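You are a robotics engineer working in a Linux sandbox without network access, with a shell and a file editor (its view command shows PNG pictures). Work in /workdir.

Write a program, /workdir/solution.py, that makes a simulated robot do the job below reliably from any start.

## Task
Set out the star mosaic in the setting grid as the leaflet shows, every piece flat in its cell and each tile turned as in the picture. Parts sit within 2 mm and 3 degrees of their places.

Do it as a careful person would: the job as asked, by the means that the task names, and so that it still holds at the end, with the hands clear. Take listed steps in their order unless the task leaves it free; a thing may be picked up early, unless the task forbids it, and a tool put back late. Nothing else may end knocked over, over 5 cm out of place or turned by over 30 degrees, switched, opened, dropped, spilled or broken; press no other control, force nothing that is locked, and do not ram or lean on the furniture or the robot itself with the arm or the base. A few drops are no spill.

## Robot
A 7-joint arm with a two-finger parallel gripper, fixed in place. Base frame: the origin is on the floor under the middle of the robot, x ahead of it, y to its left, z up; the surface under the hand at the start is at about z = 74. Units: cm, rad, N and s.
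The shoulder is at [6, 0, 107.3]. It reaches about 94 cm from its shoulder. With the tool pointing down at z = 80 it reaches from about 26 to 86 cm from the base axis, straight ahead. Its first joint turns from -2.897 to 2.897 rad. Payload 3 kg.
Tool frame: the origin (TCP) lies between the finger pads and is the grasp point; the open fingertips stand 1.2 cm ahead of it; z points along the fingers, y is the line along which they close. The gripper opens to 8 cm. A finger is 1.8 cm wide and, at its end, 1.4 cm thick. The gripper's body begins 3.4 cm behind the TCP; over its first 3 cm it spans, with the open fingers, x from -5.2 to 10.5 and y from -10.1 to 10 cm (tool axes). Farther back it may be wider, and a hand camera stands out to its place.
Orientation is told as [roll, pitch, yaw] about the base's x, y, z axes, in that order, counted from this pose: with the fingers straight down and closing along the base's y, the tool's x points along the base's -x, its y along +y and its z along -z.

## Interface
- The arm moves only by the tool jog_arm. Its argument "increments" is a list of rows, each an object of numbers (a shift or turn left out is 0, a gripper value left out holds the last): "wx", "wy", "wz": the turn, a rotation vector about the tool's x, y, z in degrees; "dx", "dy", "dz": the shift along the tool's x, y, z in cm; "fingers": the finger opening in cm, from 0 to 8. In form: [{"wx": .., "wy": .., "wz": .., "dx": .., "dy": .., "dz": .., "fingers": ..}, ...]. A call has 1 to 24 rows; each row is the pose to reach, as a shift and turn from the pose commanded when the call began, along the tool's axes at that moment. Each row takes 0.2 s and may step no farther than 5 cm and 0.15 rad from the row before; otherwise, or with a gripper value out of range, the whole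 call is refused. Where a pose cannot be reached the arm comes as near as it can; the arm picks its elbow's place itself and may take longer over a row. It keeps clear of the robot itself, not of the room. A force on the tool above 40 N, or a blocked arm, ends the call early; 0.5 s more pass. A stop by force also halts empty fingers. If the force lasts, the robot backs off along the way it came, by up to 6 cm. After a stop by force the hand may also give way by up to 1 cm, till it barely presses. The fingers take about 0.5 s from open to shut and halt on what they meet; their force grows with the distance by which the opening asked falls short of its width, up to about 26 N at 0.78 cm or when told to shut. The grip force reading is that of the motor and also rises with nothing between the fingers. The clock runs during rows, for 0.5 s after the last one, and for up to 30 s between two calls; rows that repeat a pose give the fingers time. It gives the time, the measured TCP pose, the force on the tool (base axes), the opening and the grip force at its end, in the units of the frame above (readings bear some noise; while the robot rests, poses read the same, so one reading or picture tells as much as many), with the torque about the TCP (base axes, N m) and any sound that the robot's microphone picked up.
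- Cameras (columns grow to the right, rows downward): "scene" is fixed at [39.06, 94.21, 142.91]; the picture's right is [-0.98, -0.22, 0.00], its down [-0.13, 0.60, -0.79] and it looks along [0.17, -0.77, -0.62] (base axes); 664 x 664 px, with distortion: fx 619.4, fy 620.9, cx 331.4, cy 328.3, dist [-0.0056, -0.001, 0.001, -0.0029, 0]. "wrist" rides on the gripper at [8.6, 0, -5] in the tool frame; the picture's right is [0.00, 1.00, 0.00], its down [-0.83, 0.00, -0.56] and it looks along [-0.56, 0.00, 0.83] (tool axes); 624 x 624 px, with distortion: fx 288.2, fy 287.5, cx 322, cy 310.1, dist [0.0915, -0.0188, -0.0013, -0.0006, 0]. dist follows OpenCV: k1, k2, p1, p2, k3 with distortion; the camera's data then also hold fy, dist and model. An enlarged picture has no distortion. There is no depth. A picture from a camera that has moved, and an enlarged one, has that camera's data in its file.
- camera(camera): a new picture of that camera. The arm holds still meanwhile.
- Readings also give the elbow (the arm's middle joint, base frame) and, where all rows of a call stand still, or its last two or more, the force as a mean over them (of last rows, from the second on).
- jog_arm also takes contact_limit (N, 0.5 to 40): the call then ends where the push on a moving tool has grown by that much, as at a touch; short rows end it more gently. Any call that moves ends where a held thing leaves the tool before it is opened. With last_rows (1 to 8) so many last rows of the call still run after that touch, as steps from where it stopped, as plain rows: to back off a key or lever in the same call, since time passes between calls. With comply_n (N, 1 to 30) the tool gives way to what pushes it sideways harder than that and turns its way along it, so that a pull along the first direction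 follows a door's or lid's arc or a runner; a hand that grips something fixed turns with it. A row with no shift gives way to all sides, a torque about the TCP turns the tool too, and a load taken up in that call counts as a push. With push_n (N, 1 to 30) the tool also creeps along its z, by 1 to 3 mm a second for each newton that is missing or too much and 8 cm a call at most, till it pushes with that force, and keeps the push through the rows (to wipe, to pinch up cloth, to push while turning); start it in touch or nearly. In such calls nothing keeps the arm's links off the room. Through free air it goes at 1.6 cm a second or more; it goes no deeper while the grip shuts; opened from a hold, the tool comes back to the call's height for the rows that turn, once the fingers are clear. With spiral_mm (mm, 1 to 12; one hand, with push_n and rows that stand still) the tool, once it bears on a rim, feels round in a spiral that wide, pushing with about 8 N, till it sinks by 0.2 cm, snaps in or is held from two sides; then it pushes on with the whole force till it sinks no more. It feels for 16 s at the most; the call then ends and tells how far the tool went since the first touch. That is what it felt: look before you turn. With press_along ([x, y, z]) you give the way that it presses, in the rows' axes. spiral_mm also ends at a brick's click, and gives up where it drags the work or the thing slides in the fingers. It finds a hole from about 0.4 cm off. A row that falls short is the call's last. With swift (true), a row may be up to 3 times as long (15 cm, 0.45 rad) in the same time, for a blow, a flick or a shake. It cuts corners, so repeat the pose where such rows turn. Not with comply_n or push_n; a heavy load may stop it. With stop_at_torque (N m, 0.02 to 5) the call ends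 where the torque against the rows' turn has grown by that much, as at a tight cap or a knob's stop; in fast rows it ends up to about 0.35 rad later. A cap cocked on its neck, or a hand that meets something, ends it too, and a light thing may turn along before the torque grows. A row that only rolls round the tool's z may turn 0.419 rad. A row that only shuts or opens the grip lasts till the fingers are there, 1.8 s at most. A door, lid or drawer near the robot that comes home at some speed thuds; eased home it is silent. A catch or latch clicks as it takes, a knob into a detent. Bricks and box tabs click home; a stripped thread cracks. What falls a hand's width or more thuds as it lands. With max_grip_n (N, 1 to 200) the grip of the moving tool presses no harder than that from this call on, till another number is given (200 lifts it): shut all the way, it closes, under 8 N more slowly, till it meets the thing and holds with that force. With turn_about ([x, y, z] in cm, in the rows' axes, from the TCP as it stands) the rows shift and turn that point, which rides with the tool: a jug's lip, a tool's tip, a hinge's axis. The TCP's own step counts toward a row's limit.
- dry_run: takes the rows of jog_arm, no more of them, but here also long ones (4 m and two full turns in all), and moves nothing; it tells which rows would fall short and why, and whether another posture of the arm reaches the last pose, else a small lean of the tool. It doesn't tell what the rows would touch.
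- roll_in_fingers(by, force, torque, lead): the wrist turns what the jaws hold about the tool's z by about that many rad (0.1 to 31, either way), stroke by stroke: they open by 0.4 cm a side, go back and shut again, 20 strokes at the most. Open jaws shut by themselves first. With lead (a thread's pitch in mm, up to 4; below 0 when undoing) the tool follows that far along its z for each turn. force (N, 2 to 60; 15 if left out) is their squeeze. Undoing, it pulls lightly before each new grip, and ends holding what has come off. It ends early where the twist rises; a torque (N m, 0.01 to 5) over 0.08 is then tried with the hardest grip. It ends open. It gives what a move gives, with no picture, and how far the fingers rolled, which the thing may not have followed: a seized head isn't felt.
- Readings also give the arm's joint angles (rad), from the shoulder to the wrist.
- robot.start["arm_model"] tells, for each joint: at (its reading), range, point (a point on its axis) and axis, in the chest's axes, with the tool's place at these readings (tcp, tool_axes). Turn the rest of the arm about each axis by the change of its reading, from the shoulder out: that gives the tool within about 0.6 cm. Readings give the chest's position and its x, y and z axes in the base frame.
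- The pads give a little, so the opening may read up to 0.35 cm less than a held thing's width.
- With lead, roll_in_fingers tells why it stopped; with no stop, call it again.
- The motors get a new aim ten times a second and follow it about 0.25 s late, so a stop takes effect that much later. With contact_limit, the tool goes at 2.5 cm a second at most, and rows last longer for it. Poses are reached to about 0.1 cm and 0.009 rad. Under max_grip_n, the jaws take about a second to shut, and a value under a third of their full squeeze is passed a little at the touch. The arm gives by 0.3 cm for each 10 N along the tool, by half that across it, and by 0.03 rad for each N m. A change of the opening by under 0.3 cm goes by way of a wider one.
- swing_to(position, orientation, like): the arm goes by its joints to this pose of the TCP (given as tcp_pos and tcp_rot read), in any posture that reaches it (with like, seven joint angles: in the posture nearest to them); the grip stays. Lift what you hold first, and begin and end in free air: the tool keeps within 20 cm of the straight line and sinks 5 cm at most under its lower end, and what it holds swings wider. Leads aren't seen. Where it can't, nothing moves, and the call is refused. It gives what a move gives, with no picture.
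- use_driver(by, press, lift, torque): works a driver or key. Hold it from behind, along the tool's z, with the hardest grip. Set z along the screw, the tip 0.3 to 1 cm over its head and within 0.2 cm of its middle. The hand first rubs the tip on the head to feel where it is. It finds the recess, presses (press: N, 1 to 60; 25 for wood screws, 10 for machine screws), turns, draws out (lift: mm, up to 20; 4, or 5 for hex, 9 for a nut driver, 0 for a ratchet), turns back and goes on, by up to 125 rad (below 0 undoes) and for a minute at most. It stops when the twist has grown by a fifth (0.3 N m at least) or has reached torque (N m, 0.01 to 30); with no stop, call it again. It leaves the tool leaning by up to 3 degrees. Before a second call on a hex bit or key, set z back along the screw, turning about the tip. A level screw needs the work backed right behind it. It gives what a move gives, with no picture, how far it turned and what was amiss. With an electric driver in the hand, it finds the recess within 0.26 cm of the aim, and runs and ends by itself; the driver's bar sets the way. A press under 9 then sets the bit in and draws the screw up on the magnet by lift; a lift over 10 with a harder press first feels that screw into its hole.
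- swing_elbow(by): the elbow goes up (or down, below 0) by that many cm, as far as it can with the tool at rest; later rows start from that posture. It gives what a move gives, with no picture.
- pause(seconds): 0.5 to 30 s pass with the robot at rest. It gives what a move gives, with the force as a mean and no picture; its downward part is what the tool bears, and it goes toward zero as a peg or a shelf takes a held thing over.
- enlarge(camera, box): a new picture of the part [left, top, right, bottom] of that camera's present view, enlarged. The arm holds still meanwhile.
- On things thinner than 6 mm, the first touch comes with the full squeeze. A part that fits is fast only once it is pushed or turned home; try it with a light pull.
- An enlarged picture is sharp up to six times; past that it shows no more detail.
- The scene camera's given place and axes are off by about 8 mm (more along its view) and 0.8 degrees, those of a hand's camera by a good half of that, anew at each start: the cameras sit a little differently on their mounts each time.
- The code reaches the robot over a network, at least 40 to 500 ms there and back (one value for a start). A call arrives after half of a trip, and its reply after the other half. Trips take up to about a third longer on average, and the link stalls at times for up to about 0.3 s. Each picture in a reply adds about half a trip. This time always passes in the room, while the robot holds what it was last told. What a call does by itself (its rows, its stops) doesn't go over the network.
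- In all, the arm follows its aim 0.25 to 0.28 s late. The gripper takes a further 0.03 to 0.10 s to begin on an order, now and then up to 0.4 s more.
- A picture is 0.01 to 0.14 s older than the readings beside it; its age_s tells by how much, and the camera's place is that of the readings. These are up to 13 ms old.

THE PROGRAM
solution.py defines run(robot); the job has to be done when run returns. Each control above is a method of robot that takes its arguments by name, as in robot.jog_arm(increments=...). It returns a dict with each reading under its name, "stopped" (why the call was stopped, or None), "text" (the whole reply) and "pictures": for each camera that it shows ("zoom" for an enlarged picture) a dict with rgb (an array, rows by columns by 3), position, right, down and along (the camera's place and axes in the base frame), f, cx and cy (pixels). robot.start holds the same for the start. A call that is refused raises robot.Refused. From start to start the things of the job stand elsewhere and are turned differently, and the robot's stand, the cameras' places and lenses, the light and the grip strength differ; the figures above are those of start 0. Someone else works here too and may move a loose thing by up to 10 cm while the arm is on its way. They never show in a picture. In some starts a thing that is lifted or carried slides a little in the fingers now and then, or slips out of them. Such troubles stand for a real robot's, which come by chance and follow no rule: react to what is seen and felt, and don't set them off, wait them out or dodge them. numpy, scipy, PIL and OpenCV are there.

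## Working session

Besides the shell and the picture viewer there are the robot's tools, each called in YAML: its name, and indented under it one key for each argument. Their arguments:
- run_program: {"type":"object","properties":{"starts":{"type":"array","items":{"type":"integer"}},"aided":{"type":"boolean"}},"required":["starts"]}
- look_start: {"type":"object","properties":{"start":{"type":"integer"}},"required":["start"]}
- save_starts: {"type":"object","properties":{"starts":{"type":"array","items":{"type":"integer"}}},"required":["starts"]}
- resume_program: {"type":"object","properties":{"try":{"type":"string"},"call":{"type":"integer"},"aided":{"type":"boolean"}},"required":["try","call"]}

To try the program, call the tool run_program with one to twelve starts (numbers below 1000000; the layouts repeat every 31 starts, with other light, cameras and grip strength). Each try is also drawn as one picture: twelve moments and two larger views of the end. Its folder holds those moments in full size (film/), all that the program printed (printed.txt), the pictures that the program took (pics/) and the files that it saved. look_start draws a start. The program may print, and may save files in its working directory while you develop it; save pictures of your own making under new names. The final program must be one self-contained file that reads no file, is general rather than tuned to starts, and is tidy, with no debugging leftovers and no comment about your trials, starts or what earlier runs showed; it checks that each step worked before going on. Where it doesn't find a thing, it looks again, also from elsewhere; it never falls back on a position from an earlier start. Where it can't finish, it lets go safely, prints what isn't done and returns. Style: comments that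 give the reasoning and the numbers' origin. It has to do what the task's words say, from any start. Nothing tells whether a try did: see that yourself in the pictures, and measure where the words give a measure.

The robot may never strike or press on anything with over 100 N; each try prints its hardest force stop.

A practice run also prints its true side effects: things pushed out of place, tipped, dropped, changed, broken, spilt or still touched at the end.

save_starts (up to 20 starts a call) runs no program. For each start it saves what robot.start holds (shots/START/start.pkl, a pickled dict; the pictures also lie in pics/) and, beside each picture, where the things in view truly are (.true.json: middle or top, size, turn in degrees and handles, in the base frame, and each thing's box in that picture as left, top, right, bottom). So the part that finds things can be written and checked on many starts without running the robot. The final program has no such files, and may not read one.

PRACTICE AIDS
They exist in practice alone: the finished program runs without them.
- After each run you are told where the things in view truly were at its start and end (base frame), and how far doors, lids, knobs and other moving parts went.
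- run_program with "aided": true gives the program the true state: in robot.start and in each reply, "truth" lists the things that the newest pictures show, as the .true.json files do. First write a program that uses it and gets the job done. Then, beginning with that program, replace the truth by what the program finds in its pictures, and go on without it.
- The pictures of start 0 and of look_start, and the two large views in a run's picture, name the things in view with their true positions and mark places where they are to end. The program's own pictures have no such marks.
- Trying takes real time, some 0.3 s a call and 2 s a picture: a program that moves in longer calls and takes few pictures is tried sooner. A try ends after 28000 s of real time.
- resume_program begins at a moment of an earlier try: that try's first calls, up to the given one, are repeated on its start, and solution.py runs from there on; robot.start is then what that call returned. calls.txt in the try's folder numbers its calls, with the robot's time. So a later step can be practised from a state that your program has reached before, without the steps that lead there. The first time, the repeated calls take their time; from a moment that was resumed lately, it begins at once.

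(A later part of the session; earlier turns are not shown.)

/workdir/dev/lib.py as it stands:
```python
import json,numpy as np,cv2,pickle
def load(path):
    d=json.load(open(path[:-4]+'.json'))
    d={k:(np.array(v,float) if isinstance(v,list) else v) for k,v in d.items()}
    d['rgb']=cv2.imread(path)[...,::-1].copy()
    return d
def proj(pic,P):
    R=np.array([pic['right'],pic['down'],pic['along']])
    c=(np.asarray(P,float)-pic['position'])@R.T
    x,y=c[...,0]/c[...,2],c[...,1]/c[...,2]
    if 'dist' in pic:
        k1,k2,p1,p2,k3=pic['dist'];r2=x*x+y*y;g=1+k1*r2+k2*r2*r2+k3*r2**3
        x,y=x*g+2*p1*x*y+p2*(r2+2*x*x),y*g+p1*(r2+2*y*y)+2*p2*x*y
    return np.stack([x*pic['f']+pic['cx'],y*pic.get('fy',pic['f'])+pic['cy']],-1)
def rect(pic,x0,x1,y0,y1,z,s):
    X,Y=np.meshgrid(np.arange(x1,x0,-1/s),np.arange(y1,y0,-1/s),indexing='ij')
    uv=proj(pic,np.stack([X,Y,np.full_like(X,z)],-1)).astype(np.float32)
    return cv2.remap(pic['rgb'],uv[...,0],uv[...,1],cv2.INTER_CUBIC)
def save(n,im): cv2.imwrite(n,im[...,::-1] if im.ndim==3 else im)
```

```bash
cd /workdir; cat dev/parts/6_plan.py
```

```text
# ---------------------------------------------------------------- choosing grasps

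# The hand meets a piece at the pose tool, its fingers open to gap, and takes it to the pose
# goal. The deed is to "set" it in its slot, or to "carry" or "slide" it to a handier spot.
Plan = namedtuple("Plan", "deed piece tool gap goal")

HOVER = 5.5       # from this high a tile and its neighbours are in view
PRESS_GAP = 0.5   # nearly shut: the fingertips press as one without squeezing each other
# How deep the fingertips grip. Resting on the neighbours they then hold a piece level with
# the ribs' tops. The lesser depth gets hold of a piece that sits between ribs.
PINCHES = (0.6, 0.38)


def width_of(piece):
    return 2 * HALF[piece.kind][1]


def quarters_of(piece):
    return (0, 2) if piece.kind == "strip" else range(4)


def grasp_pose(piece, quarter, offset, depth):
    """The tool across a piece. The hand camera is on the side of negative offsets."""
    return piece.pose @ flat((0, 0, 0), quarter * np.pi / 2) @ upright((offset, 0, TIP - depth), 0)


def tool_at_goal(plan):
    return plan.goal @ inverse(plan.piece.pose) @ plan.tool


def ranked(entries):
    """The items of (cost, item) pairs, cheapest first."""
    return [item for _, item in sorted(entries, key=lambda entry: entry[0])]


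def pressing_pose(piece, way, lean, yaw):
    """The tool leaning this way, its lowest fingertip edge on the near side of a piece's top."""
    tool = pose(turn=lean * level_way(way - np.pi / 2)) @ upright((0, 0, 0), yaw)
    tips = place_points(tool, fingertips(PRESS_GAP))
    lowest = tips[tips[:, 2] < tips[:, 2].min() + 0.05].mean(0)
    # The spot is 1.1 inside a tile's edge, and on a strip's middle line.
    near = -level_way(way) @ piece.pose[:3, :3] * ((3, 0, 0) if piece.kind == "strip" else 1.3)
    return pose(place_points(piece.pose, near) - lowest) @ tool


def level_way(angle):
    return np.array([np.cos(angle), np.sin(angle), 0.0])


class Planner:
    """Finds moves that the arm reaches and that leave room for fingers and hand."""

    def __init__(self, arm, bench, camera):
        self.arm, self.bench = arm, bench
        # A strip is held with one end right under the camera: only there is that end's outline
        # sharp, and 0.8 farther out it would leave the picture.
        self.strip_offset = camera[0, 3] + 0.1 - HALF["strip"][0]

    def hand_cost(self, tool, skip=()):
        """Infinite where the hand can't be; more than 0 where its body comes near something."""
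        room = self.bench.room([tool], BODY, 0.3, skip)[0] if self.arm.reaches(tool) else -1
        return np.inf if room < 0 else max(0.0, 2 - room)

    def way_cost(self, start, end):
        turn = self.arm.wrist_turn(start) - self.arm.wrist_turn(end)
        return 0.03 * apart(start, end) + 0.5 * abs(turn)

    def spare_over(self, where):
        return self.arm.spare_reach(upright(raised(where, TIP)[:3, 3], 0))

    def lookout(self, piece):
        """An upright pose that shows a piece whole; a strip from the side, with both its ends.

        Glare may hide a piece, so each doubt brings another side and a greater height.
        """
        lack = max(0.0, 2 - self.spare_over(piece.pose))
        height = HOVER + 3 * (piece.kind == "strip") + 2 * piece.doubts + lack
        at = piece.pose[:3, 3] - lack * level_way(self.arm.bearing(piece.pose)) + (0, 0, height)
        options = []
        for quarter, rise in itertools.product(quarters_of(piece), (0, 4, 8)):
            tool = raised(upright(at, yaw_of(piece.pose) + (quarter + 1) * np.pi / 2), rise)
            way = self.way_cost(self.arm.aim, tool)
            # The camera looks ahead, to a piece beyond reach, where the hand isn't turned.
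            cost = rise + lack * (1 - np.cos(self.arm.wrist_turn(tool))) / 2
            cost += self.hand_cost(tool) + (abs(way - 1) if piece.doubts else way)
            options.append((cost, tool))
        return ranked(options)[0]

    def grasps(self, piece, offsets):
        """All workable grasps at these offsets from a piece's middle, as (cost, tool, gap)."""
        if self.bench.pieces_on(piece):
            return
        for quarter, offset, depth in itertools.product(quarters_of(piece), offsets, PINCHES):
            tool = grasp_pose(piece, quarter, offset, depth)
            cost = self.hand_cost(tool) + 2 * self.way_cost(self.arm.aim, tool)
            if np.isinf(cost) or not self.arm.reaches(raised(tool, HOVER)):
                continue
            # After each failure another side of the piece is favoured.
            cost += piece.failures * (3 + 2 * ((quarter + piece.failures) % 2))
            cost += 2 * abs(offset) / HALF[piece.kind][0] - 15 * depth
            for play, margin, tight in ((1.2, 0.3, 0), (0.8, 0.15, 2), (0.5, 0.05, 6)):
                gap = width_of(piece) + play
                if self.bench.room([tool], fingertips(gap), margin, [piece])[0] > 0.04:
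                    yield cost + tight, tool, gap
                    break

    def direct(self, pieces, slot):
        """The best plan that takes one of these pieces straight to a slot, or None."""
        plans = []
        for piece in pieces:
            grasps = self.grasps(piece, (self.strip_offset if piece.kind == "strip" else 0.0,))
            for (cost, tool, gap), turn in itertools.product(grasps, SAME_TURNS[slot.kind]):
                plan = Plan("set", piece, tool, gap, slot.pose @ flat((0, 0, 0), turn * np.pi / 2))
                end = tool_at_goal(plan)
                # With no neighbour under the fingers the piece goes right down.
                held_up = self.bench.room([end], fingertips(width_of(piece)), 0, [piece])[0] < -0.2
                cost += self.hand_cost(end, [piece]) + self.way_cost(tool, end) + 1.5 * held_up
                if np.isfinite(cost):
                    plans.append((cost, plan))
        return next(iter(ranked(plans)), None)

    def first_passable(self, plans, lift):
        """The first of these plans whose way the robot itself finds within reach, or None."""
        for plan in itertools.islice(plans, 12):
            end = tool_at_goal(plan)
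            if self.arm.can_pass([raised(plan.tool, HOVER), plan.tool, raised(end, lift), end]):
                return plan
        return None

    def carry(self, pieces):
        """The best plan that carries one of these pieces to a handier spot, or None."""
        grasps = []
        for piece in pieces:
            # The whole width of the fingers stays on the piece.
            offsets = np.linspace(-1, 1, 7) * (HALF[piece.kind][0] - 1.0)
            for cost, tool, gap in self.grasps(piece, offsets):
                grasps.append((cost, (piece, tool, gap)))
        plans = (Plan("carry", piece, tool, gap, goal) for piece, tool, gap in ranked(grasps)[:12]
                 for goal in self.goals(piece, tool))
        return self.first_passable(plans, 3)

    def goals(self, piece, tool):
        """The best few spots, with finger room all round, for a piece that is held like this."""
        bench, held, goals = self.bench, inverse(piece.pose) @ tool, []
        for turn in (0.0, -0.4, 0.4, -0.8, 0.8, -1.57, 1.57):
            yaw = yaw_of(piece.pose) + turn
            patch = Piece(piece.kind, flat((0, 0, 0), yaw)).points(2.0)
            covered = bench.surface(bench.spots[:, None] + patch, 2.6, [piece]) > bench.table
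            for spot in bench.spots[~covered.any(1)]:
                goal = flat(spot, yaw)
                spare = self.spare_over(goal)
                if spare > 2 and apart(goal, piece.pose) > 3:
                    # The outer 12 cm of the reach are kept free for pieces that are slid in.
                    cost = self.way_cost(tool, goal @ held) + abs(turn) + 0.3 * max(0, 12 - spare)
                    goals.append((cost, goal))
        fitting = (goal for goal in ranked(goals) if self.hand_cost(goal @ held, [piece]) < np.inf)
        return itertools.islice(fitting, 0, 12, 4)

    def grips_at(self, piece, where):
        """For each grip of a piece lying here: its cost and the loose pieces in its way."""
        bench, tips = self.bench, fingertips(width_of(piece) + 1.2)
        lack = 2 * max(0.0, 2.5 - self.spare_over(where))
        yield lack + 8, set()   # no grip at all, as yet
        for quarter in quarters_of(piece):
            tool = grasp_pose(Piece(piece.kind, where), quarter, 0, PINCHES[1])
            if self.arm.reaches(tool) and bench.room([tool], tips, 0.3, bench.loose)[0] > 0:
                crowd = bench.pieces_at(place_points(tool, tips), 0.6)
                yield lack + self.hand_cost(tool, bench.loose), crowd

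    def slide_goal(self, piece):
        """Where to slide a piece so that it can be gripped, and which pieces must go first."""
        bench, points, on_it = self.bench, piece.points(0.8), self.bench.pieces_on(piece)
        # What is close by already does not bar a slide away from it.
        points = points[bench.surface(points, 0.5, [piece]) <= bench.table]
        places = [(-1.0, piece.pose, on_it)]
        for angle in yaw_of(piece.pose) + np.arange(24 * bench.lies_flat(piece)) * np.pi / 12:
            in_way = on_it
            for distance in range(1, SLIDE + 1):
                shift = distance * level_way(angle)
                goal = pose(shift) @ piece.pose
                if (bench.surface(points + shift, 0.5, bench.loose).max(initial=0) > bench.table
                        or np.linalg.norm(bench.spots - goal[:3, 3], axis=1).min() > 4):
                    break
                in_way = in_way | bench.pieces_at(points + shift, 0.5)
                # A strip follows best along its length.
                across = abs(shift @ piece.pose[:3, 1]) * (piece.kind == "strip")
                places.append((0.1 * distance + 0.3 * across, goal, in_way))
        options = []
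        for cost, goal, in_way in places:
            for grip_cost, crowd in self.grips_at(piece, goal):
                first = (in_way | crowd) - {piece}
                options.append((cost + grip_cost + 1.5 * len(first), (goal, first)))
        return ranked(options)[0]

    def fetch(self, pieces):
        """A plan that makes one of these pieces handier, or else one that is in their way."""
        considered = set()
        while pieces:
            goals = {piece: self.slide_goal(piece) for piece in pieces}
            free = [(piece, goal) for piece, (goal, first) in goals.items()
                    if not first and goal is not piece.pose]
            plan = self.slide(free) or self.carry(pieces)
            if plan:
                return plan
            considered.update(pieces)
            pieces = [piece for piece in self.bench.loose if piece not in considered
                      and any(piece in first for _, first in goals.values())]
        return None

    def slide(self, moves):
        """The best plan that slides one of these pieces to its goal, or None.

        Fingertips that press on its top take a piece along, however the hand is turned,
        and a hand that leans outwards reaches 10 cm farther than an upright one.
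        """
        # Beyond a lean of 0.8 the arm's wrist would come within 3 cm of the pieces.
        leans, asides = np.arange(0, 0.81, 0.1), (0, -0.3, 0.3, -0.6, 0.6)
        turns, plans = np.arange(-1.6, 3.3, 0.4), []
        for (piece, goal), lean, aside, turn in itertools.product(moves, leans, asides, turns):
            bearing = self.arm.bearing(piece.pose)
            tool = pressing_pose(piece, bearing + aside, lean, bearing + turn)
            plan = Plan("slide", piece, tool, PRESS_GAP, goal)
            cost = (2 * self.way_cost(self.arm.aim, tool) + 3 * lean + abs(aside)
                    + 2 * max(0, 1.5 - self.arm.spare_reach(tool))
                    + piece.failures * (3 + np.sin(2 * turn + 2 * piece.failures)))
            for station in (tool, tool_at_goal(plan), raised(tool, HOVER)):
                cost += self.hand_cost(station) if np.isfinite(cost) else 0
            if np.isfinite(cost):
                plans.append((cost, plan))
        return self.first_passable(ranked(plans), 0)

    def route(self, end, points, step):
        """Poses to end that keep points of the tool clear, drawing back or up if need be."""
        start, routes = self.arm.aim, []
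        needed = min(0.8, *self.bench.room([start, end], points, 0.5)) - 0.05
        for back, up in ((0, 0), (0, 1.2), (3, 0), (7, 0), (7, 2), (12, 2), (12, 6), (18, 12)):
            shift = pose(-back * self.bench.grid[:3, 0] + (0, 0, up))
            stations = [start, shift @ start, shift @ end, end] if back or up else [start, end]
            poses = [p for a, b in zip(stations, stations[1:]) for p in self.arm.glide(a, b, step)]
            room = self.bench.room(poses, points, 0.5).min()
            if room >= needed:
                return poses
            routes.append((-room, poses))
        return ranked(routes)[0]
```

```bash
cd /workdir; cat dev/parts/7_job.py
```

```text
# ---------------------------------------------------------------- the job

# Viewpoints in the grid's frame: x, y, height and yaw of the upright tool.
OVERVIEWS = ((-1, 0, 29, 0), (-13, 30, 29, 0), (-13, -30, 29, 0))
SCREW_VIEWS = ((-3, 5, 18, -1.4), (3, -4, 19, 1.57), (2, -3, 18, 2.9))
CLOSE_VIEWS = tuple((-RIM, RIM, 4, yaw) for yaw in (3.0, 1.5, 0.0, -1.2))
CARD_VIEWS = ((3, 2, 32, 0), (1, -6, 30, 0), (1, 8, 30, 0))
GRID_VIEWS = ((-5, 0, 14, 0), (0, -5, 14, 1.57), (0, 5, 14, -1.3), (3, 0, 16, 3.0))
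SEARCH_VIEWS = ((-4, 36, 22, 1.2), (-22, 22, 22, 0.5), (-24, 0, 22, 0), (-22, -22, 22, -0.5),
                (-4, -36, 22, -1.2), (0, -20, 24, 2.4), (0, 22, 24, 3.0))
REST = (-16, 0, 28, 0)

ATTEMPTS = 16   # for one slot, fetching from afar included


class Job:
    def __init__(self, robot):
        self.robot, self.arm = robot, Arm(robot)
        self.mount, self.balance = np.eye(4), np.ones(3)
        self.bench = self.planner = None
        self.slots = []
        self.carried, self.held = None, None   # the piece in the fingers and its pose in the tool

    # ---- looking

    def look(self):
        picture = self.robot.camera(camera="wrist")["pictures"]["wrist"]
        return self.prepare(View(picture, self.arm.gap))

    def prepare(self, view):
        """Applies what is known of the camera, and masks the hand and the leaflet."""
        view.correct(self.mount, self.balance)
        if self.bench:
            view.hide(self.bench.card_points())
        return view

    def look_from(self, frame, viewpoint):
        self.travel(frame @ upright(viewpoint[:3], viewpoint[3]), fingers=8)
        return self.look()

    def look_at(self, piece, lookout):
        """Looks at a loose piece from close by. Returns the pieces that were seen there."""
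        self.travel(lookout, 8)
        # Doubts and failures tell only if the look does not renew the piece.
        piece.doubts += 1
        on_grid = self.bench.over_grid(piece.points(), 0).any()
        seen = self.bench.scan(self.look(), piece.pose[:3, 3], 16, on_grid)
        piece.failures += 1
        return seen

    # ---- getting ready

    def locate_grid(self):
        """The grid's rough pose, its x pointing away from the robot."""
        floor = TABLE + PLATE
        pictures = self.robot.start["pictures"]
        views = [View(pictures["scene"]), self.prepare(View(pictures["wrist"], self.arm.gap))]
        bearings, yaws = [0.0, 0.8, -0.8, 1.6, -1.6], np.radians(np.arange(-44, 46, 2))
        while True:
            finds = (find_grid(view, flat((35, 0, floor)), (65, 95), yaws) for view in views)
            score, grid = max(finds, key=lambda find: find[0])
            if score > 0.35:
                off = yaw_of(grid) - self.arm.bearing(grid)
                return grid @ flat((0, 0, 0), -np.pi / 2 * np.round(off / (np.pi / 2)))
            if not bearings:
                raise Trouble("the setting grid was not found")
            views = [self.look_from(flat((0, 0, floor), bearings.pop(0)), (55, 0, 32, 0)),
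                     View(self.robot.camera(camera="scene")["pictures"]["scene"])]

    def feel_floor(self, grid):
        """The grid's pose at the height felt in two of its cells."""
        heights = []
        for cell, above in (((-PITCH / 2, PITCH / 2), 2.2), ((PITCH / 2, -PITCH / 2), 0.9)):
            tool = grid @ upright((*cell, TIP), 0)
            self.travel(raised(tool, 4), PRESS_GAP)
            heights.append(self.touch(tool, above, 2.5))
            self.arm.move(raised(self.arm.aim, 4))
            if heights[-1] is None:
                raise Setback("the grid was not felt where it was seen")
            grid = raised(grid, heights[-1] - tool[2, 3])
        if np.ptp(heights) > 0.12:
            raise Setback("two cells were felt at different heights")
        return raised(grid, np.mean(heights) - heights[-1])

    def set_up(self):
        """Calibrates the hand camera, feels the grid's height and finds the leaflet."""
        def refind(view, heights, span):
            yaws = np.radians(np.arange(-span, span + 0.1))
            finds = (find_grid(view, raised(grid, height), 20, yaws) for height in heights)
            return max(finds, key=lambda find: find[0])[1]

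        grid = self.locate_grid()
        grid = refind(self.look_from(grid, (-6, 0, 26, 0)), np.arange(-3.6, 4, 0.6), 4)
        views = [self.look_from(grid, viewpoint) for viewpoint in (*OVERVIEWS, *SCREW_VIEWS)]
        # Till the mount is known, each view shows the grid a little elsewhere.
        grids = [raised(refind(view, np.arange(-1.2, 1.3, 0.6), 2), -0.3) for view in views]
        mount, grid, _ = calibrate(views, sight_screws(views, grids, 0.7), grid)
        grey = np.median(Map(views[0], grid, 2 * PITCH, 2).rgb, (0, 1))
        self.balance = self.balance * GREY / grey

        # Raising the grid by some height and the camera on its mount alike changes no view.
        felt = self.feel_floor(grid)
        lowered = pose((0, 0, grid[2, 3] - felt[2, 3]))
        self.mount = inverse(STATED_MOUNT) @ lowered @ STATED_MOUNT @ mount
        # A screw seen from all sides, right under the fingers, fixes where it matters most.
        views += [self.look_from(felt, viewpoint) for viewpoint in CLOSE_VIEWS]
        sights = sight_screws([self.prepare(view) for view in views], [felt] * len(views), 0.4)
        self.mount, grid, errors = calibrate(views, sights, felt, felt[2, 3])
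        if np.sum(errors < 0.8) < max(10, 0.6 * len(errors)):
            raise Setback("the hand camera could not be calibrated on the grid's screws")

        views = [self.prepare(view) for view in views]
        self.bench = Bench(grid, *self.locate_card(grid, views[0]))
        self.planner = Planner(self.arm, self.bench, STATED_MOUNT @ self.mount)
        self.slots = mosaic(grid)
        for view in views[:len(OVERVIEWS)]:
            self.bench.scan(self.prepare(view), view.tool[:3, 3] + 7 * grid[:3, 0], (30, 32))
        self.survey(lambda: len(self.bench.loose) >= len(self.slots))
        self.bench.mark_spots()

    def locate_card(self, grid, first_view):
        table = raised(grid, 0.2 - PLATE)
        more = (self.look_from(grid, viewpoint) for viewpoint in CARD_VIEWS)
        for view in itertools.chain([first_view], more):
            card = find_card(view, table)
            if card:
                return raised(card[0], -0.2), card[1]
        raise Setback("the leaflet was not found")

    def survey(self, enough):
        """Looks over the table, and the grid too, till enough is found."""
        for viewpoint in (*SEARCH_VIEWS, *OVERVIEWS[1:], *GRID_VIEWS):
            if enough():
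                break
            view = self.look_from(self.bench.grid, viewpoint)
            self.bench.scan(view, view.tool[:3, 3], 32, on_grid=viewpoint in GRID_VIEWS)

    def search(self, kind):
        """Looks for a loose piece of a kind: all over the table, then under the other pieces."""
        bench = self.bench
        self.survey(lambda: bench.loose_of(kind))
        others = sorted(bench.loose, key=lambda piece: piece.score)
        while not bench.loose_of(kind):
            if not others:
                raise Trouble(f"no loose {kind} was found")
            # Only a close look tells that a piece lies on something, which may be the missing one.
            piece = others.pop(0)
            for seen in self.look_at(piece, self.planner.lookout(piece)):
                if not bench.lies_flat(seen) and not bench.over_grid(seen.points(), 0).any():
                    under = flat((*seen.pose[:2, 3], bench.table + THICK), yaw_of(seen.pose))
                    bench.loose.append(Piece(kind, under))

    # ---- moving

    def travel(self, target, fingers=None):
        """Goes through free air to a pose and comes to rest there."""
        points, step = np.vstack([BODY, fingertips(self.arm.gap), fingertips(fingers or 0)]), 4.5
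        if self.carried:
            points, step = np.vstack([points, Piece(self.carried.kind, self.held).points(2.0)]), 2.5
        poses = (self.planner.route(target, points, step) if self.planner
                 else self.arm.glide(self.arm.aim, target, step))
        self.arm.follow(poses + [target] * 2, fingers)
        self.arm.take_bearings()

    def rise_to(self, height, fingers=None):
        self.arm.move(raised(self.arm.aim, max(0.0, height - self.arm.aim[2, 3])), 1.5, fingers)

    def touch(self, tool, above, below):
        """The TCP's height where the fingertips meet something near a pose, or None."""
        self.arm.move(raised(tool, above), fingers=PRESS_GAP)
        return self.arm.tool[2, 3] if self.arm.feel(raised(tool, -below)) else None

    # ---- handling a piece

    def slide(self, plan):
        piece = plan.piece
        height = self.touch(plan.tool, 1.0, 0.5)
        if height is None or abs(height - plan.tool[2, 3]) > 0.4:
            raise Setback("the piece is not felt where it was seen")
        self.arm.drag((plan.goal - piece.pose)[:3, 3])
        piece.pose = plan.goal
        self.arm.move(raised(self.arm.aim, HOVER))
        self.arm.take_bearings()

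    def pick(self, plan):
        arm, piece = self.arm, plan.piece
        arm.move(raised(plan.tool, 1.3), fingers=plan.gap)
        target = plan.tool
        for _ in range(3):
            if arm.feel(target, 4.0) and arm.tool[2, 3] > plan.tool[2, 3] + 0.25:
                raise Setback("a finger met something beside the piece")
            error = arm.tool[:3, 3] - plan.tool[:3, 3]
            if abs(error[2]) < 0.12 and np.hypot(*error[:2]) < 0.25:
                break
            target = pose(-error) @ arm.aim
        arm.set_fingers(0)
        if abs(arm.gap - width_of(piece)) > 0.35:
            on_edge = abs(arm.gap - THICK) < 0.25
            arm.set_fingers(plan.gap)
            if on_edge:
                # A strip that has fallen may stand on its narrow side: a finger tips it over.
                inwards = np.sign((inverse(arm.aim) @ self.bench.grid)[1, 3])
                arm.feel(arm.aim @ pose((0, inwards * (plan.gap / 2 + 0.6), 0)), 5.0)
            raise Setback("the fingers did not close on the piece's width")
        # The fingers centre the piece between them; along them it stays where it lay.
        error = (inverse(plan.tool) @ arm.tool)[:3, 3] * (1, 0, 1)
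        self.carried, self.held = piece, pose(-error) @ inverse(plan.tool) @ piece.pose
        self.bench.loose.remove(piece)
        # The piece is carried just clear of all others: what slips has not far to fall.
        lowest = Piece(piece.kind, arm.aim @ self.held).points()[:, 2].min()
        arm.move(raised(arm.aim, max(self.bench.grid[2, 3] + THICK + 1.3 - lowest, 1.5)), 1.0)

    def let_go(self, play):
        """Opens by play more than the piece's width. Returns the piece where it was let go."""
        piece, self.carried = self.carried, None
        piece.pose = self.arm.tool @ self.held
        # Fingertips that rest on a neighbour could catch on its edge as they open.
        self.arm.follow([raised(self.arm.aim, 0.06)])
        self.arm.set_fingers(width_of(piece) + play)
        return piece

    def check_grip(self):
        """Measures how the piece sits in the fingers, for it may have slid."""
        view, kind = self.look(), self.carried.kind
        expected = view.tool @ self.held
        level = fit_piece(view, kind, expected, LYING, (0.3, 0.15, 0.1))
        shift, turn, _ = misfit(level.pose, expected, kind)
        if level.score > 0.6 and shift < 0.18 and turn < 0.04:
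            # Both the look before the grasp and this one are good to about 0.06.
            self.held = inverse(view.tool) @ part_way(expected, level.pose, 0.5)
            return
        slides = (pose((shift, 0, drop), (0, turn, 0)) for shift in (0, -0.7, 0.7)
                  for drop in (0, 0.25) for turn in (0, -0.15, 0.15))
        fit = max((fit_piece(view, kind, view.tool @ slide @ self.held, FREE) for slide in slides),
                  key=lambda fit: fit.score)
        sunk = fit_piece(view, kind, raised(expected, -0.2), SUNK)
        # One picture tells depth poorly, so the free fit has to be clearly the best.
        fit = ranked([(-level.score, level), (-sunk.score, sunk), (0.12 - fit.score, fit)])[0]
        # Glare may wash out a piece that the fingers still feel; the check in its cell tells then.
        if fit.score > 0.6:
            self.held = inverse(view.tool) @ fit.pose
        elif abs(self.arm.gap - width_of(self.carried)) > 0.35:
            raise Setback("the piece is not in the fingers as expected")

    def lower_into(self, goal):
        """Lowers the carried piece till it stands between the ribs of its cell."""
        arm, kind = self.arm, self.carried.kind
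        self.travel(raised(goal, THICK + 1.3) @ inverse(self.held))
        lag = np.zeros(3)
        for _ in range(4):
            self.check_grip()
            target = goal @ inverse(self.held)
            if tilt_of(target) > 0.2:
                raise Setback("the piece has turned in the fingers")
            arm.move(pose(-lag) @ raised(target, THICK + 0.4), 1.0)
            arm.feel(pose(-lag) @ raised(target, -0.15))
            offset = inverse(goal) @ arm.tool @ self.held
            worst = np.abs(offset[:2, 3]) + abs(yaw_of(offset)) * np.array(HALF[kind][::-1])
            if offset[2, 3] < RIB + 0.35 and worst.max() < 0.15:
                return
            lag = (arm.tool - arm.aim)[:3, 3] * (0.7, 0.7, 0)
            arm.move(raised(arm.aim, THICK + 0.4 - offset[2, 3]), 1.0)
        if offset[2, 3] > RIB + 0.45:
            raise Setback("the piece does not go down into its cell")
        arm.feel(raised(arm.aim, -THICK - 0.5))

    def put_down(self, goal):
        tool = goal @ inverse(self.held)
        self.travel(raised(tool, PLATE + THICK + 1.3))
        self.arm.move(raised(tool, 1.4), 1.0)
        self.arm.feel(raised(tool, -0.4))
        self.bench.loose.append(self.let_go(1.2))
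        self.arm.move(raised(self.arm.aim, HOVER))

    def press_on(self, where, level):
        """Presses on the middle of a piece. Returns the height of its top, unless below level."""
        tool = upright(raised(where, TIP)[:3, 3], yaw_of(self.arm.aim @ DOWN))
        self.arm.move(raised(tool, 2.0), fingers=PRESS_GAP)
        height = self.touch(tool, 0.9, where[2, 3] - level + 0.8)
        return None if height is None or height - TIP < level - 0.3 else height - TIP

    def nudge(self, where, goal):
        """Slides the piece under the fingertips to its goal, then round a small circle there.

        Sunk by 0.15 the arm presses with 5 N more, and no longer once the piece has dropped.
        """
        way, turn = (goal - where)[:3, 3] * (1, 1, 0), wrap(4 * yaw_of(inverse(where) @ goal)) / 4
        pressing = raised(self.arm.aim, -0.15)
        slid = upright(pressing[:3, 3] + way, yaw_of(pressing @ DOWN) + turn)
        line = self.arm.glide(pressing, slid, 0.15, 0.02, eased=False)
        angles = np.arctan2(way[1], way[0]) + np.linspace(0, 2 * np.pi, 13)
        circle = [pose(0.35 * level_way(angle)) @ slid for angle in angles]
        self.arm.follow([pressing] + line + circle)

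    def seat(self, slot, piece=None):
        """Checks a piece by sight and by touch, and slides it home if it rides on a rib."""
        level = slot.pose[2, 3]
        for turn in range(4):
            if turn or not piece:
                piece = Piece(slot.kind, slot.pose, doubts=turn % 2)
            self.rise_to(piece.pose[2, 3] + 2.5)
            self.travel(self.planner.lookout(piece), 8)
            view = self.look()
            fit = find_at_cell(view, slot, piece.pose)
            height = fit and self.press_on(fit.pose, level)
            if not height:
                raise Setback(f"the piece is not {'felt' if fit else 'seen'} at its cell")
            # With one edge on a rib its middle would be 0.25 higher. Far off the cell's middle
            # the fingertips may have felt a neighbour instead.
            offset = (inverse(slot.pose) @ fit.pose)[:2, 3]
            if abs(height - level) < 0.12 and np.all(abs(offset) < 0.4 * np.array(HALF[slot.kind])):
                self.bench.seated[slot.name] = Piece(slot.kind, slot.pose)
                self.rise_to(level + HOVER)
                return
            felt = fit_riding(view, slot, fit.pose, height)
            self.nudge((felt if felt.score > 0.45 else fit).pose, slot.pose)
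            self.rise_to(level + HOVER)
        raise Setback("the piece does not settle into its cell")

    # ---- the steps

    def choose(self, slot):
        """The pieces that come in question for a slot, and the next plan if there is one."""
        bench = self.bench
        near = bench.pieces_at(Piece(slot.kind, slot.pose).points(1.0), 2.0)
        in_way = [piece for piece in near if bench.over_grid(piece.points(1.0), 0).any()]
        if not in_way:
            self.search(slot.kind)
        pieces = in_way or bench.loose_of(slot.kind)
        fitting = [piece for piece in pieces if piece.kind == slot.kind and len(in_way) < 2]
        return pieces, self.planner.direct(fitting, slot) or self.planner.fetch(pieces)

    def approach(self, slot):
        """Brings the hand over a piece for this slot. The plan rests on a fresh, close look."""
        bench, planner = self.bench, self.planner
        seen, checked = [], set()
        for looks in range(12):
            pieces, plan = self.choose(slot)
            # With no plan, a piece may have been moved or been seen where there is none.
            unchecked = [piece for piece in bench.loose
                         if piece not in checked and (piece in pieces or piece.score < 0.8)]
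            if not plan and not unchecked:
                raise Trouble(f"no {slot.kind} can be gripped")
            piece = plan.piece if plan else unchecked[0]
            # A tile that is to be set is measured from right above its grasp, as it is later
            # in the fingers. Any close look will do for moving a piece that lies flat.
            to_set = plan and plan.deed == "set"
            from_hover = to_set and piece.kind != "strip" and not piece.doubts
            lookout = raised(plan.tool, HOVER) if from_hover else planner.lookout(piece)
            there = planner.way_cost(self.arm.aim, lookout) < 0.15
            fresh = piece in seen and (there or not to_set and bench.lies_flat(piece))
            if plan and (fresh or looks > 4 and piece in checked):
                if not (there and from_hover):
                    self.travel(raised(plan.tool, HOVER), plan.gap)
                return plan
            seen = self.look_at(piece, lookout)
            checked.update(seen)
        raise Setback("no piece stays where it was seen")

    def advance(self, slot):
        """Takes one step towards filling a slot."""
        bench = self.bench
        for piece in bench.loose:
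            if same_piece(piece, slot, 3) and piece.failures < 2:
                # It has come to lie on its own cell, and need not be lifted again.
                piece.failures += 1
                self.seat(slot, piece)
                bench.loose.remove(piece)
                return
        plan = self.approach(slot)
        plan.piece.failures += 1
        if plan.deed == "slide":
            self.slide(plan)
        elif plan.deed == "carry":
            self.pick(plan)
            self.put_down(plan.goal)
        else:
            self.pick(plan)
            self.set_in(slot, plan.goal)

    def set_in(self, slot, goal):
        try:
            self.lower_into(goal)
            self.let_go(0.6)
            self.seat(slot)
        except Setback:
            if apart(self.arm.aim, slot.pose) < 6:
                # A piece may lie in the cell all the same, and there it hardly shows.
                self.bench.loose.append(Piece(slot.kind, slot.pose, failures=1, doubts=1))
            raise

    def fill(self, slot):
        upset = False
        for _ in range(ATTEMPTS):
            try:
                if upset:
                    self.recover()
                    upset = False
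                self.straighten_arm()
                self.advance(slot)
            except Setback as setback:
                print(f"{slot.name}: {setback}")
                upset = True
            if slot.name in self.bench.seated:
                return
        raise Trouble(f"{slot.name} did not succeed")

    def straighten_arm(self):
        if self.arm.is_twisted():
            rest = self.bench.grid @ upright(REST[:3], REST[3])
            self.travel(rest)
            self.arm.unwind(rest)

    def recover(self):
        """Frees the hand after a setback and looks at what lies under it."""
        arm, bench = self.arm, self.bench
        where = arm.aim[:3, 3]
        arm.follow([arm.aim])
        if self.carried and arm.gap > width_of(self.carried) - 0.5:
            self.set_aside()
        self.carried = None
        self.rise_to(bench.table + 9)
        spot = flat((*where[:2], bench.table + 10))
        # From the near side the camera looks ahead, past the fingers.
        back = 3 + max(0, 3 - arm.spare_reach(spot @ DOWN))
        view = self.look_from(flat(spot[:3, 3], arm.bearing(spot)), (-back, 0, 0, 0))
        bench.scan(view, where, 20, on_grid=bench.over_grid(where, 12))

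    def set_aside(self):
        """Lays the carried piece on the table if there is a way, else on what is under it."""
        arm, piece = self.arm, self.carried
        self.rise_to(self.bench.grid[2, 3] + 2 * THICK + 2.5)
        piece.pose = arm.aim @ self.held
        goal = next(self.planner.goals(piece, arm.aim), None)
        if goal is None:
            arm.feel(raised(arm.aim, -6))
            self.bench.loose.append(self.let_go(0.8))
        else:
            self.put_down(goal)

    def doubtful_slots(self):
        """The slots in which no view of the whole grid shows the right piece."""
        def shows(view, slot):
            if slot.kind == "strip":
                return looks_black(view, slot.pose)
            fit = fit_piece(view, slot.kind, slot.pose, LYING, (0.3, 0.15, 0.1))
            return fit.score > 0.5 and same_piece(fit, slot, 0.2)

        slots = self.slots
        for viewpoint in GRID_VIEWS:
            if slots:
                view = self.look_from(self.bench.grid, viewpoint)
                slots = [slot for slot in slots if not shows(view, slot)]
        return slots

    def work(self):
        for attempts_left in (2, 1, 0):
            try:
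                self.set_up()
                break
            except Setback as setback:
                if not attempts_left:
                    raise
                print(f"Setting up anew: {setback}")
                self.rise_to(TABLE + 15)
        for _ in range(3):
            for slot in self.slots:
                if slot.name not in self.bench.seated:
                    self.fill(slot)
            for slot in self.doubtful_slots():
                try:
                    self.seat(slot)
                except Setback as setback:
                    print(f"{slot.name}: {setback}")
                    del self.bench.seated[slot.name]
                    self.recover()
            if len(self.bench.seated) == len(self.slots):
                return
        raise Trouble("not all pieces stay in their cells")

    def withdraw(self):
        """Lays down whatever is still held and takes the hand clear."""
        if self.carried:
            self.set_aside()
        self.rise_to(TABLE + 9, fingers=8)
        if self.bench:
            self.travel(self.bench.grid @ upright(REST[:3], REST[3]))


def run(robot):
    job = Job(robot)
    try:
        job.work()
        print("The mosaic is set out.")
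    except Exception as trouble:   # whatever ends the work, the hand still has to let go safely
        left = [slot.name for slot in job.slots if slot.name not in job.bench.seated]
        print(f"Not done ({trouble!r}):", "; ".join(left) or "the whole mosaic")
    try:
        job.withdraw()
    except Setback as setback:
        print(f"The hand did not withdraw: {setback}")
```

```bash
cd /workdir; cat tmp/k8.py; cat dev/faults2.py; cat tmp/fa.py; python tmp/k8.py 020_start72:88 020_start72:89 020_start72:93 020_start72:97
```

```text
import sys;sys.path.insert(0,'/workdir/dev')
from off import *
ims=[]
for a in sys.argv[1:]:
    name,n=a.split(':');r=Run(name);n=int(n)
    P=[Piece(k,p,s) for e in r.log if e[0]=='scan' and e[1]==n for k,p,s in e[3]]
    ims.append(show(r.view(n),P))
sheet(ims,min(3,len(ims)),624)
_adv=Job.advance
def advance(self,slot):
    f=STACKS.pop(len(self.bench.seated),None)
    if not f: return _adv(self,slot)
    note('FAULT',f)
    top,under,dx,dy,turn,forget=f
    b,pl=self.bench,self.planner
    plan=pl.carry([p for p in b.loose_of(top) if b.lies_flat(p)])
    if not plan: return
    self.look_at(plan.piece,pl.lookout(plan.piece))
    plan=pl.carry([min(b.loose_of(top),key=lambda p:apart(p.pose,plan.piece.pose))])
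    c=[p for p in b.loose_of(under) if plan and p is not plan.piece and pl.spare_over(p.pose)>4 and p.pose[0,3]<76 and not b.pieces_on(p) and b.lies_flat(p)]
    if not c: return
    u=min(c,key=lambda p:apart(p.pose,plan.piece.pose))
    self.travel(raised(plan.tool,HOVER),plan.gap);self.pick(plan)
    g=flat(u.pose[:3,3]+(dx,dy,0),yaw_of(plan.piece.pose)+np.radians(turn))
    self.travel(raised(g,THICK+1.5)@inverse(self.held))
    self.arm.set_fingers(width_of(self.carried)+1.0);self.arm.follow([self.arm.aim]*2);self.arm.move(raised(self.arm.aim,1),fingers=0.2)
    if forget: b.loose.remove(u)
    raise Setback('injected slip')
Job.advance=advance
STACKS={1:('diamond','point',0.3,0.2,10,True),7:('strip','point',0.5,0.3,0,False),12:('strip','strip',0.3,0.2,25,False)}
```

View /workdir/tmp/a.png

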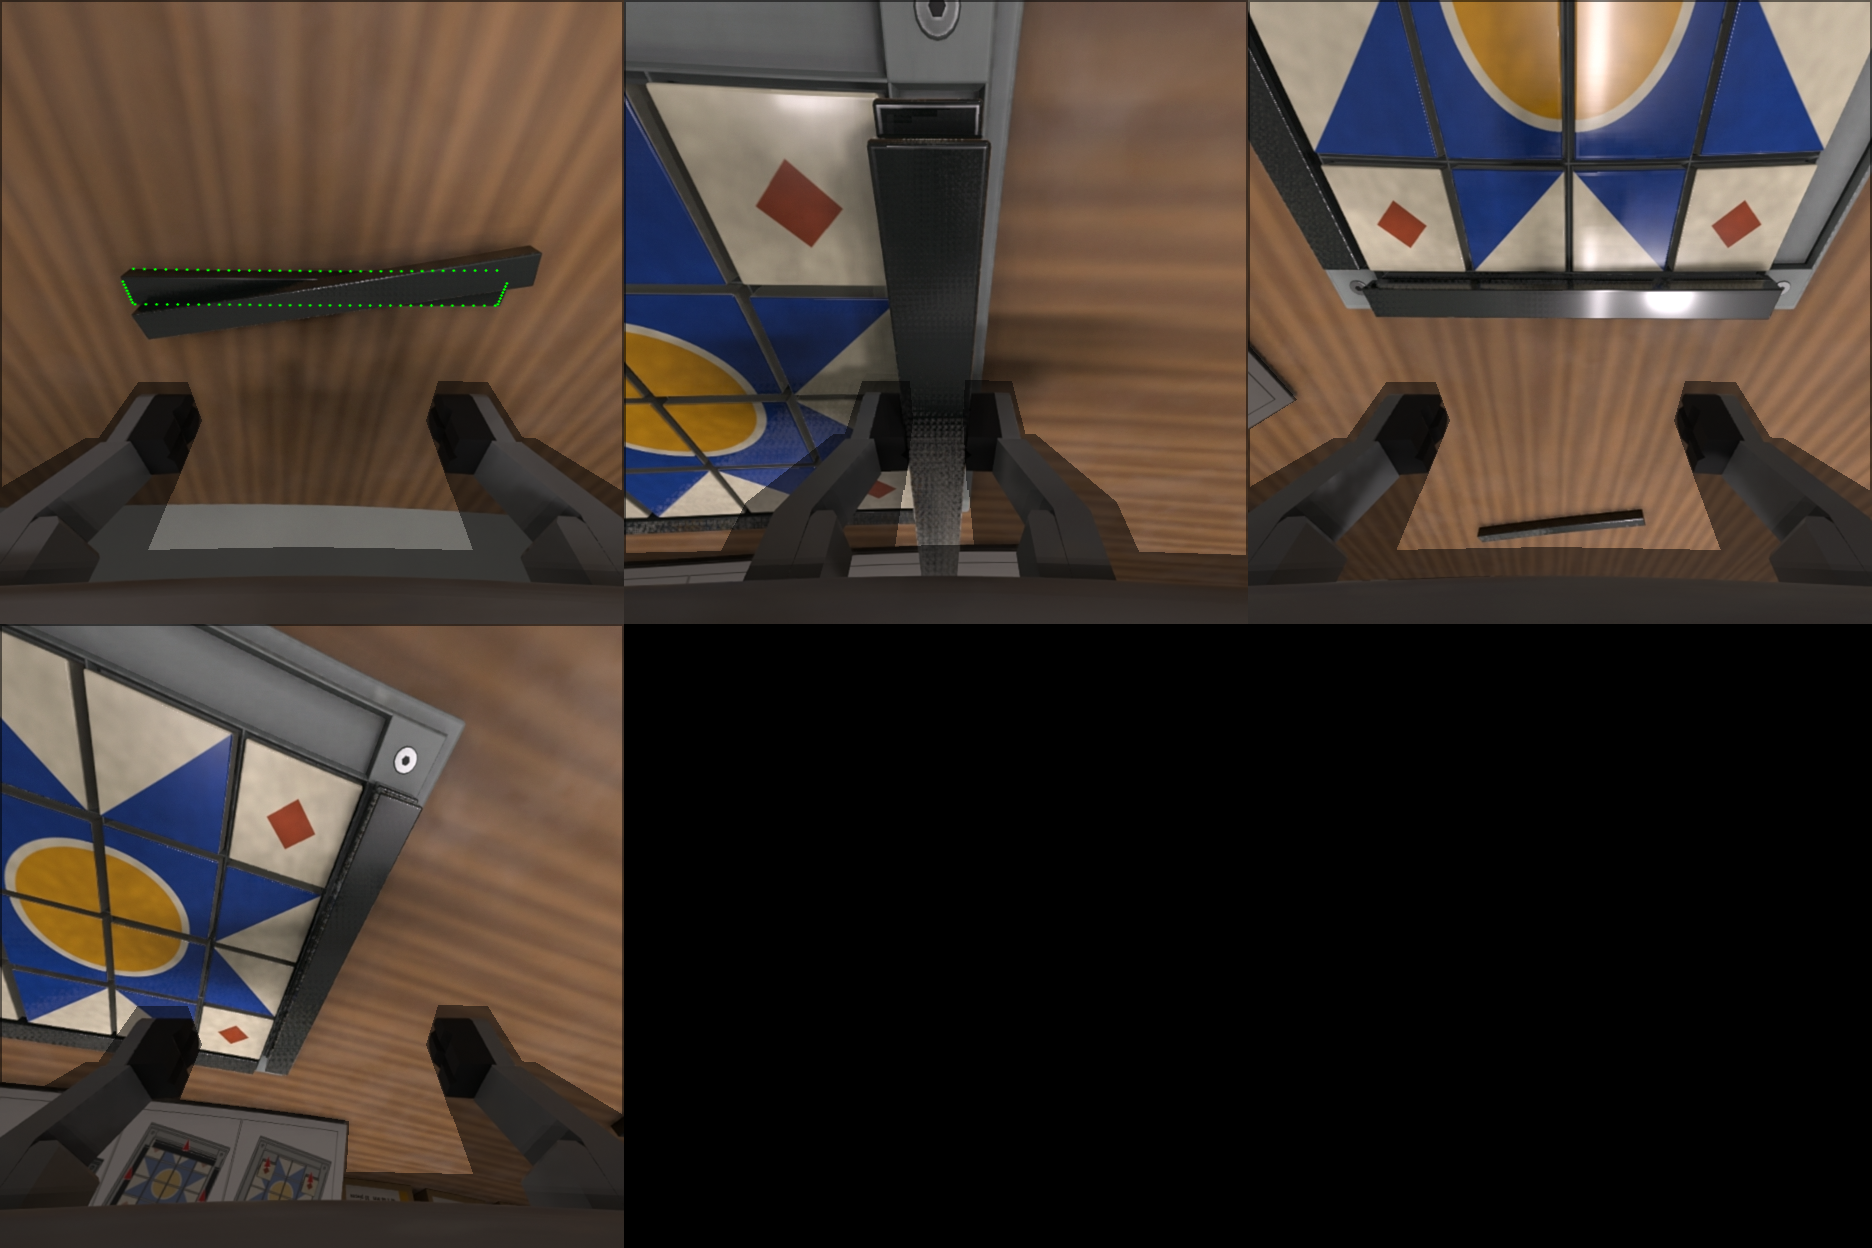

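```bash
cd /workdir; python tmp/k8.py 020_start74:89 020_start74:90 020_start74:91 020_start74:92 020_start74:93 020_start74:97; cat tmp/st2.py; cat dev/off.py
```

```text
import sys;sys.path.insert(0,'/workdir/dev')
from off import *
name,first,last,x,y=sys.argv[1],int(sys.argv[2]),int(sys.argv[3]),float(sys.argv[4]),float(sys.argv[5])
r=Run(name)
def P(L): return ' '.join('%s%.2f@%.1f,%.1f,%.2f y%.0f t%.0f(d%d)'%(p.kind[:2],p.score,*p.pose[:3,3],np.degrees(yaw_of(p.pose))%180,np.degrees(tilt_of(p.pose)),p.doubts) for p in L if np.hypot(*(p.pose[:2,3]-(x,y)))<7)
scans=[e for e in r.log if e[0]=='scan' and first<=e[1]<=last]
b=r.bench();b.loose=[p for p in r.truth[first-1] if p.pose[2,3]<75.2]
for p in b.loose: p.score=1;p.pose[2,3]=b.table+1
print('truth',P(r.truth[first]))
for e in scans:
    t=time.process_time();s=b.scan(r.view(e[1]),*e[2]);t=time.process_time()-t
    f=r.bench();f.scan(r.view(e[1]),*e[2])
    print(e[1],'%.1fs'%t,len(P(s))>0,P(b.loose),'  || fresh',P(f.loose))
import sys,glob,pickle,time,json;sys.path.insert(0,'/workdir/dev')
import lib,sol
from sol import *
np.set_printoptions(precision=3,suppress=True,linewidth=200)
def d(P): return '[%.2f %.2f %.2f] yaw %.1f tilt %.1f,%.1f'%(*P[:3,3],np.degrees(yaw_of(P)),*np.degrees(P[2,:2]))
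def tpieces(tr):
    th=tr['things'] if isinstance(tr,dict) else tr
    out=[]
    for t in th:
        k=t['name'].split()[0].replace('border','strip')
        if k in HALF:
            p=Piece(k,flat(np.add(t['centre'],(0,0,.5)),np.radians(t['yaw'])+np.pi));p.tilt=t.get('tilt',0);out.append(p)
    return out
class Run:
    def __init__(s,name):
        s.dir=glob.glob(f'/workdir/runs/{name}*')[0]
        s.log=pickle.load(open(s.dir+'/log.pkl','rb'))
        s.files=sorted(glob.glob(s.dir+'/pics/*.png'),key=lambda f:(int(f.split('/')[-1].split('_')[0]),f))[2:]
        s.gap={e[1]:e[2] for e in s.log if e[0]=='look'}
        cams=[e for e in s.log if e[0]=='call' and e[1]=='camera']
        s.truth={i+1:tpieces(e[3].get('truth') or []) for i,e in enumerate(cams)}
        su=[e for e in s.log if e[0]=='setup']
        if su: _,s.mount,s.balance,s.grid,s.card,s.half=su[0]
    def recal(s):
        views=[s.view(n) for n in range(2,9)]
        for rad in (0.5,0.35):
            sights=[(v,k,p) for v,view in enumerate(views) for k,pt in enumerate(screw_points(s.grid)) if (p:=find_screw(view,pt,rad)) is not None]
            s.mount,s.grid,e=calibrate(views,sights,s.grid,s.grid[2,3])
            views=[s.view(n) for n in range(2,9)]
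        return e
    def bench(s): return Bench(s.grid,s.card,s.half)
    def view(s,n):
        v=View(lib.load(s.files[n-1]),s.gap.get(n));v.correct(s.mount,s.balance);v.hide(s.bench().card_points());return v
def show(v,pieces=()):
    im=np.clip(v.rgb,0,255).astype(np.uint8).copy();im[v.clear==0]//=2
    for q in pieces:
        pts=edges(q.kind,(inverse(q.pose)@v.camera)[:3,3])[0]
        for p in v.project(place_points(q.pose,pts)): cv2.circle(im,(int(p[0]*8),int(p[1]*8)),6,(0,255,0),-1,16,3)
    return im
def sheet(ims,cols=3,size=624,name='/workdir/tmp/a.png'):
    ims=[cv2.resize(i,(size,size),interpolation=cv2.INTER_AREA) for i in ims]
    while len(ims)%cols: ims.append(ims[0]*0)
    lib.save(name,np.vstack([np.hstack(ims[k:k+cols]) for k in range(0,len(ims),cols)]))
class FakeRobot:
    class Refused(Exception): pass
    def __init__(s): s.start=pickle.load(open('/workdir/shots/0/start.pkl','rb'))
    def dry_run(s,**k): return {'text':'ok'}
def plot(b,arm,extra=(),pts=(),title=''):
    S=6;im=np.full((75*S,110*S,3),235,np.uint8)
    px=lambda P:np.int32(np.c_[(65-np.asarray(P)[:,1])*S,(105-np.asarray(P)[:,0])*S])
    def quad(P,a,c): return place_points(P,[(a,c,0),(-a,c,0),(-a,-c,0),(a,-c,0)])
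    cv2.fillPoly(im,[px(quad(b.grid,13.1,13.1))],(170,170,170))
    cv2.fillPoly(im,[px(quad(b.card@pose((6.5,0,0)),6.5,b.card_half))],(255,255,255))
    col={'sun':(230,160,0),'point':(40,60,200),'diamond':(200,60,40),'strip':(0,0,0)}
    for p in b.loose+list(b.seated.values()): cv2.fillPoly(im,[px(quad(p.pose,*HALF[p.kind]))],col[p.kind])
    for p in extra: cv2.polylines(im,[px(quad(p.pose,*HALF[p.kind]))],True,(0,160,0),2)
    for r in (84.6,):
        a=np.linspace(-1,1,50);cv2.polylines(im,[px(np.c_[r*np.cos(a),r*np.sin(a)])],False,(255,0,255),1)
    for P in pts:
        for q in px(P): cv2.circle(im,tuple(map(int,q)),1,(0,130,130),-1)
    cv2.putText(im,title,(5,20),0,0.6,(0,0,0),1)
    return im
def layout(n):
    tr=distinct([p for f in glob.glob(f'/workdir/shots/{n}/pics/*.true.json') for p in tpieces(json.load(open(f)))])
    b=Bench(flat((68.2,10.05,74.8)),flat((87.2,10.5,74.0)),21.4);b.loose=tr
    for p in tr:p.score=1
    return b
def runbench(name):
    r=Run(name);b=r.bench()
    L=[l.split() for l in open(r.dir+'/trace.txt')];i=[k for k,l in enumerate(L) if 'mount' in l][0]
    for l in L[i+1:]:
        if l[2] not in HALF: break
        b.loose.append(Piece(l[2],flat([float(x.strip('[]')) for x in l[4:7]],np.radians(float(l[8]))),1))
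    return b
def tile(ims,cols,name='/workdir/tmp/a.png'):
    while len(ims)%cols: ims.append(ims[0]*0)
    lib.save(name,np.vstack([np.hstack(ims[k:k+cols]) for k in range(0,len(ims),cols)]))
```

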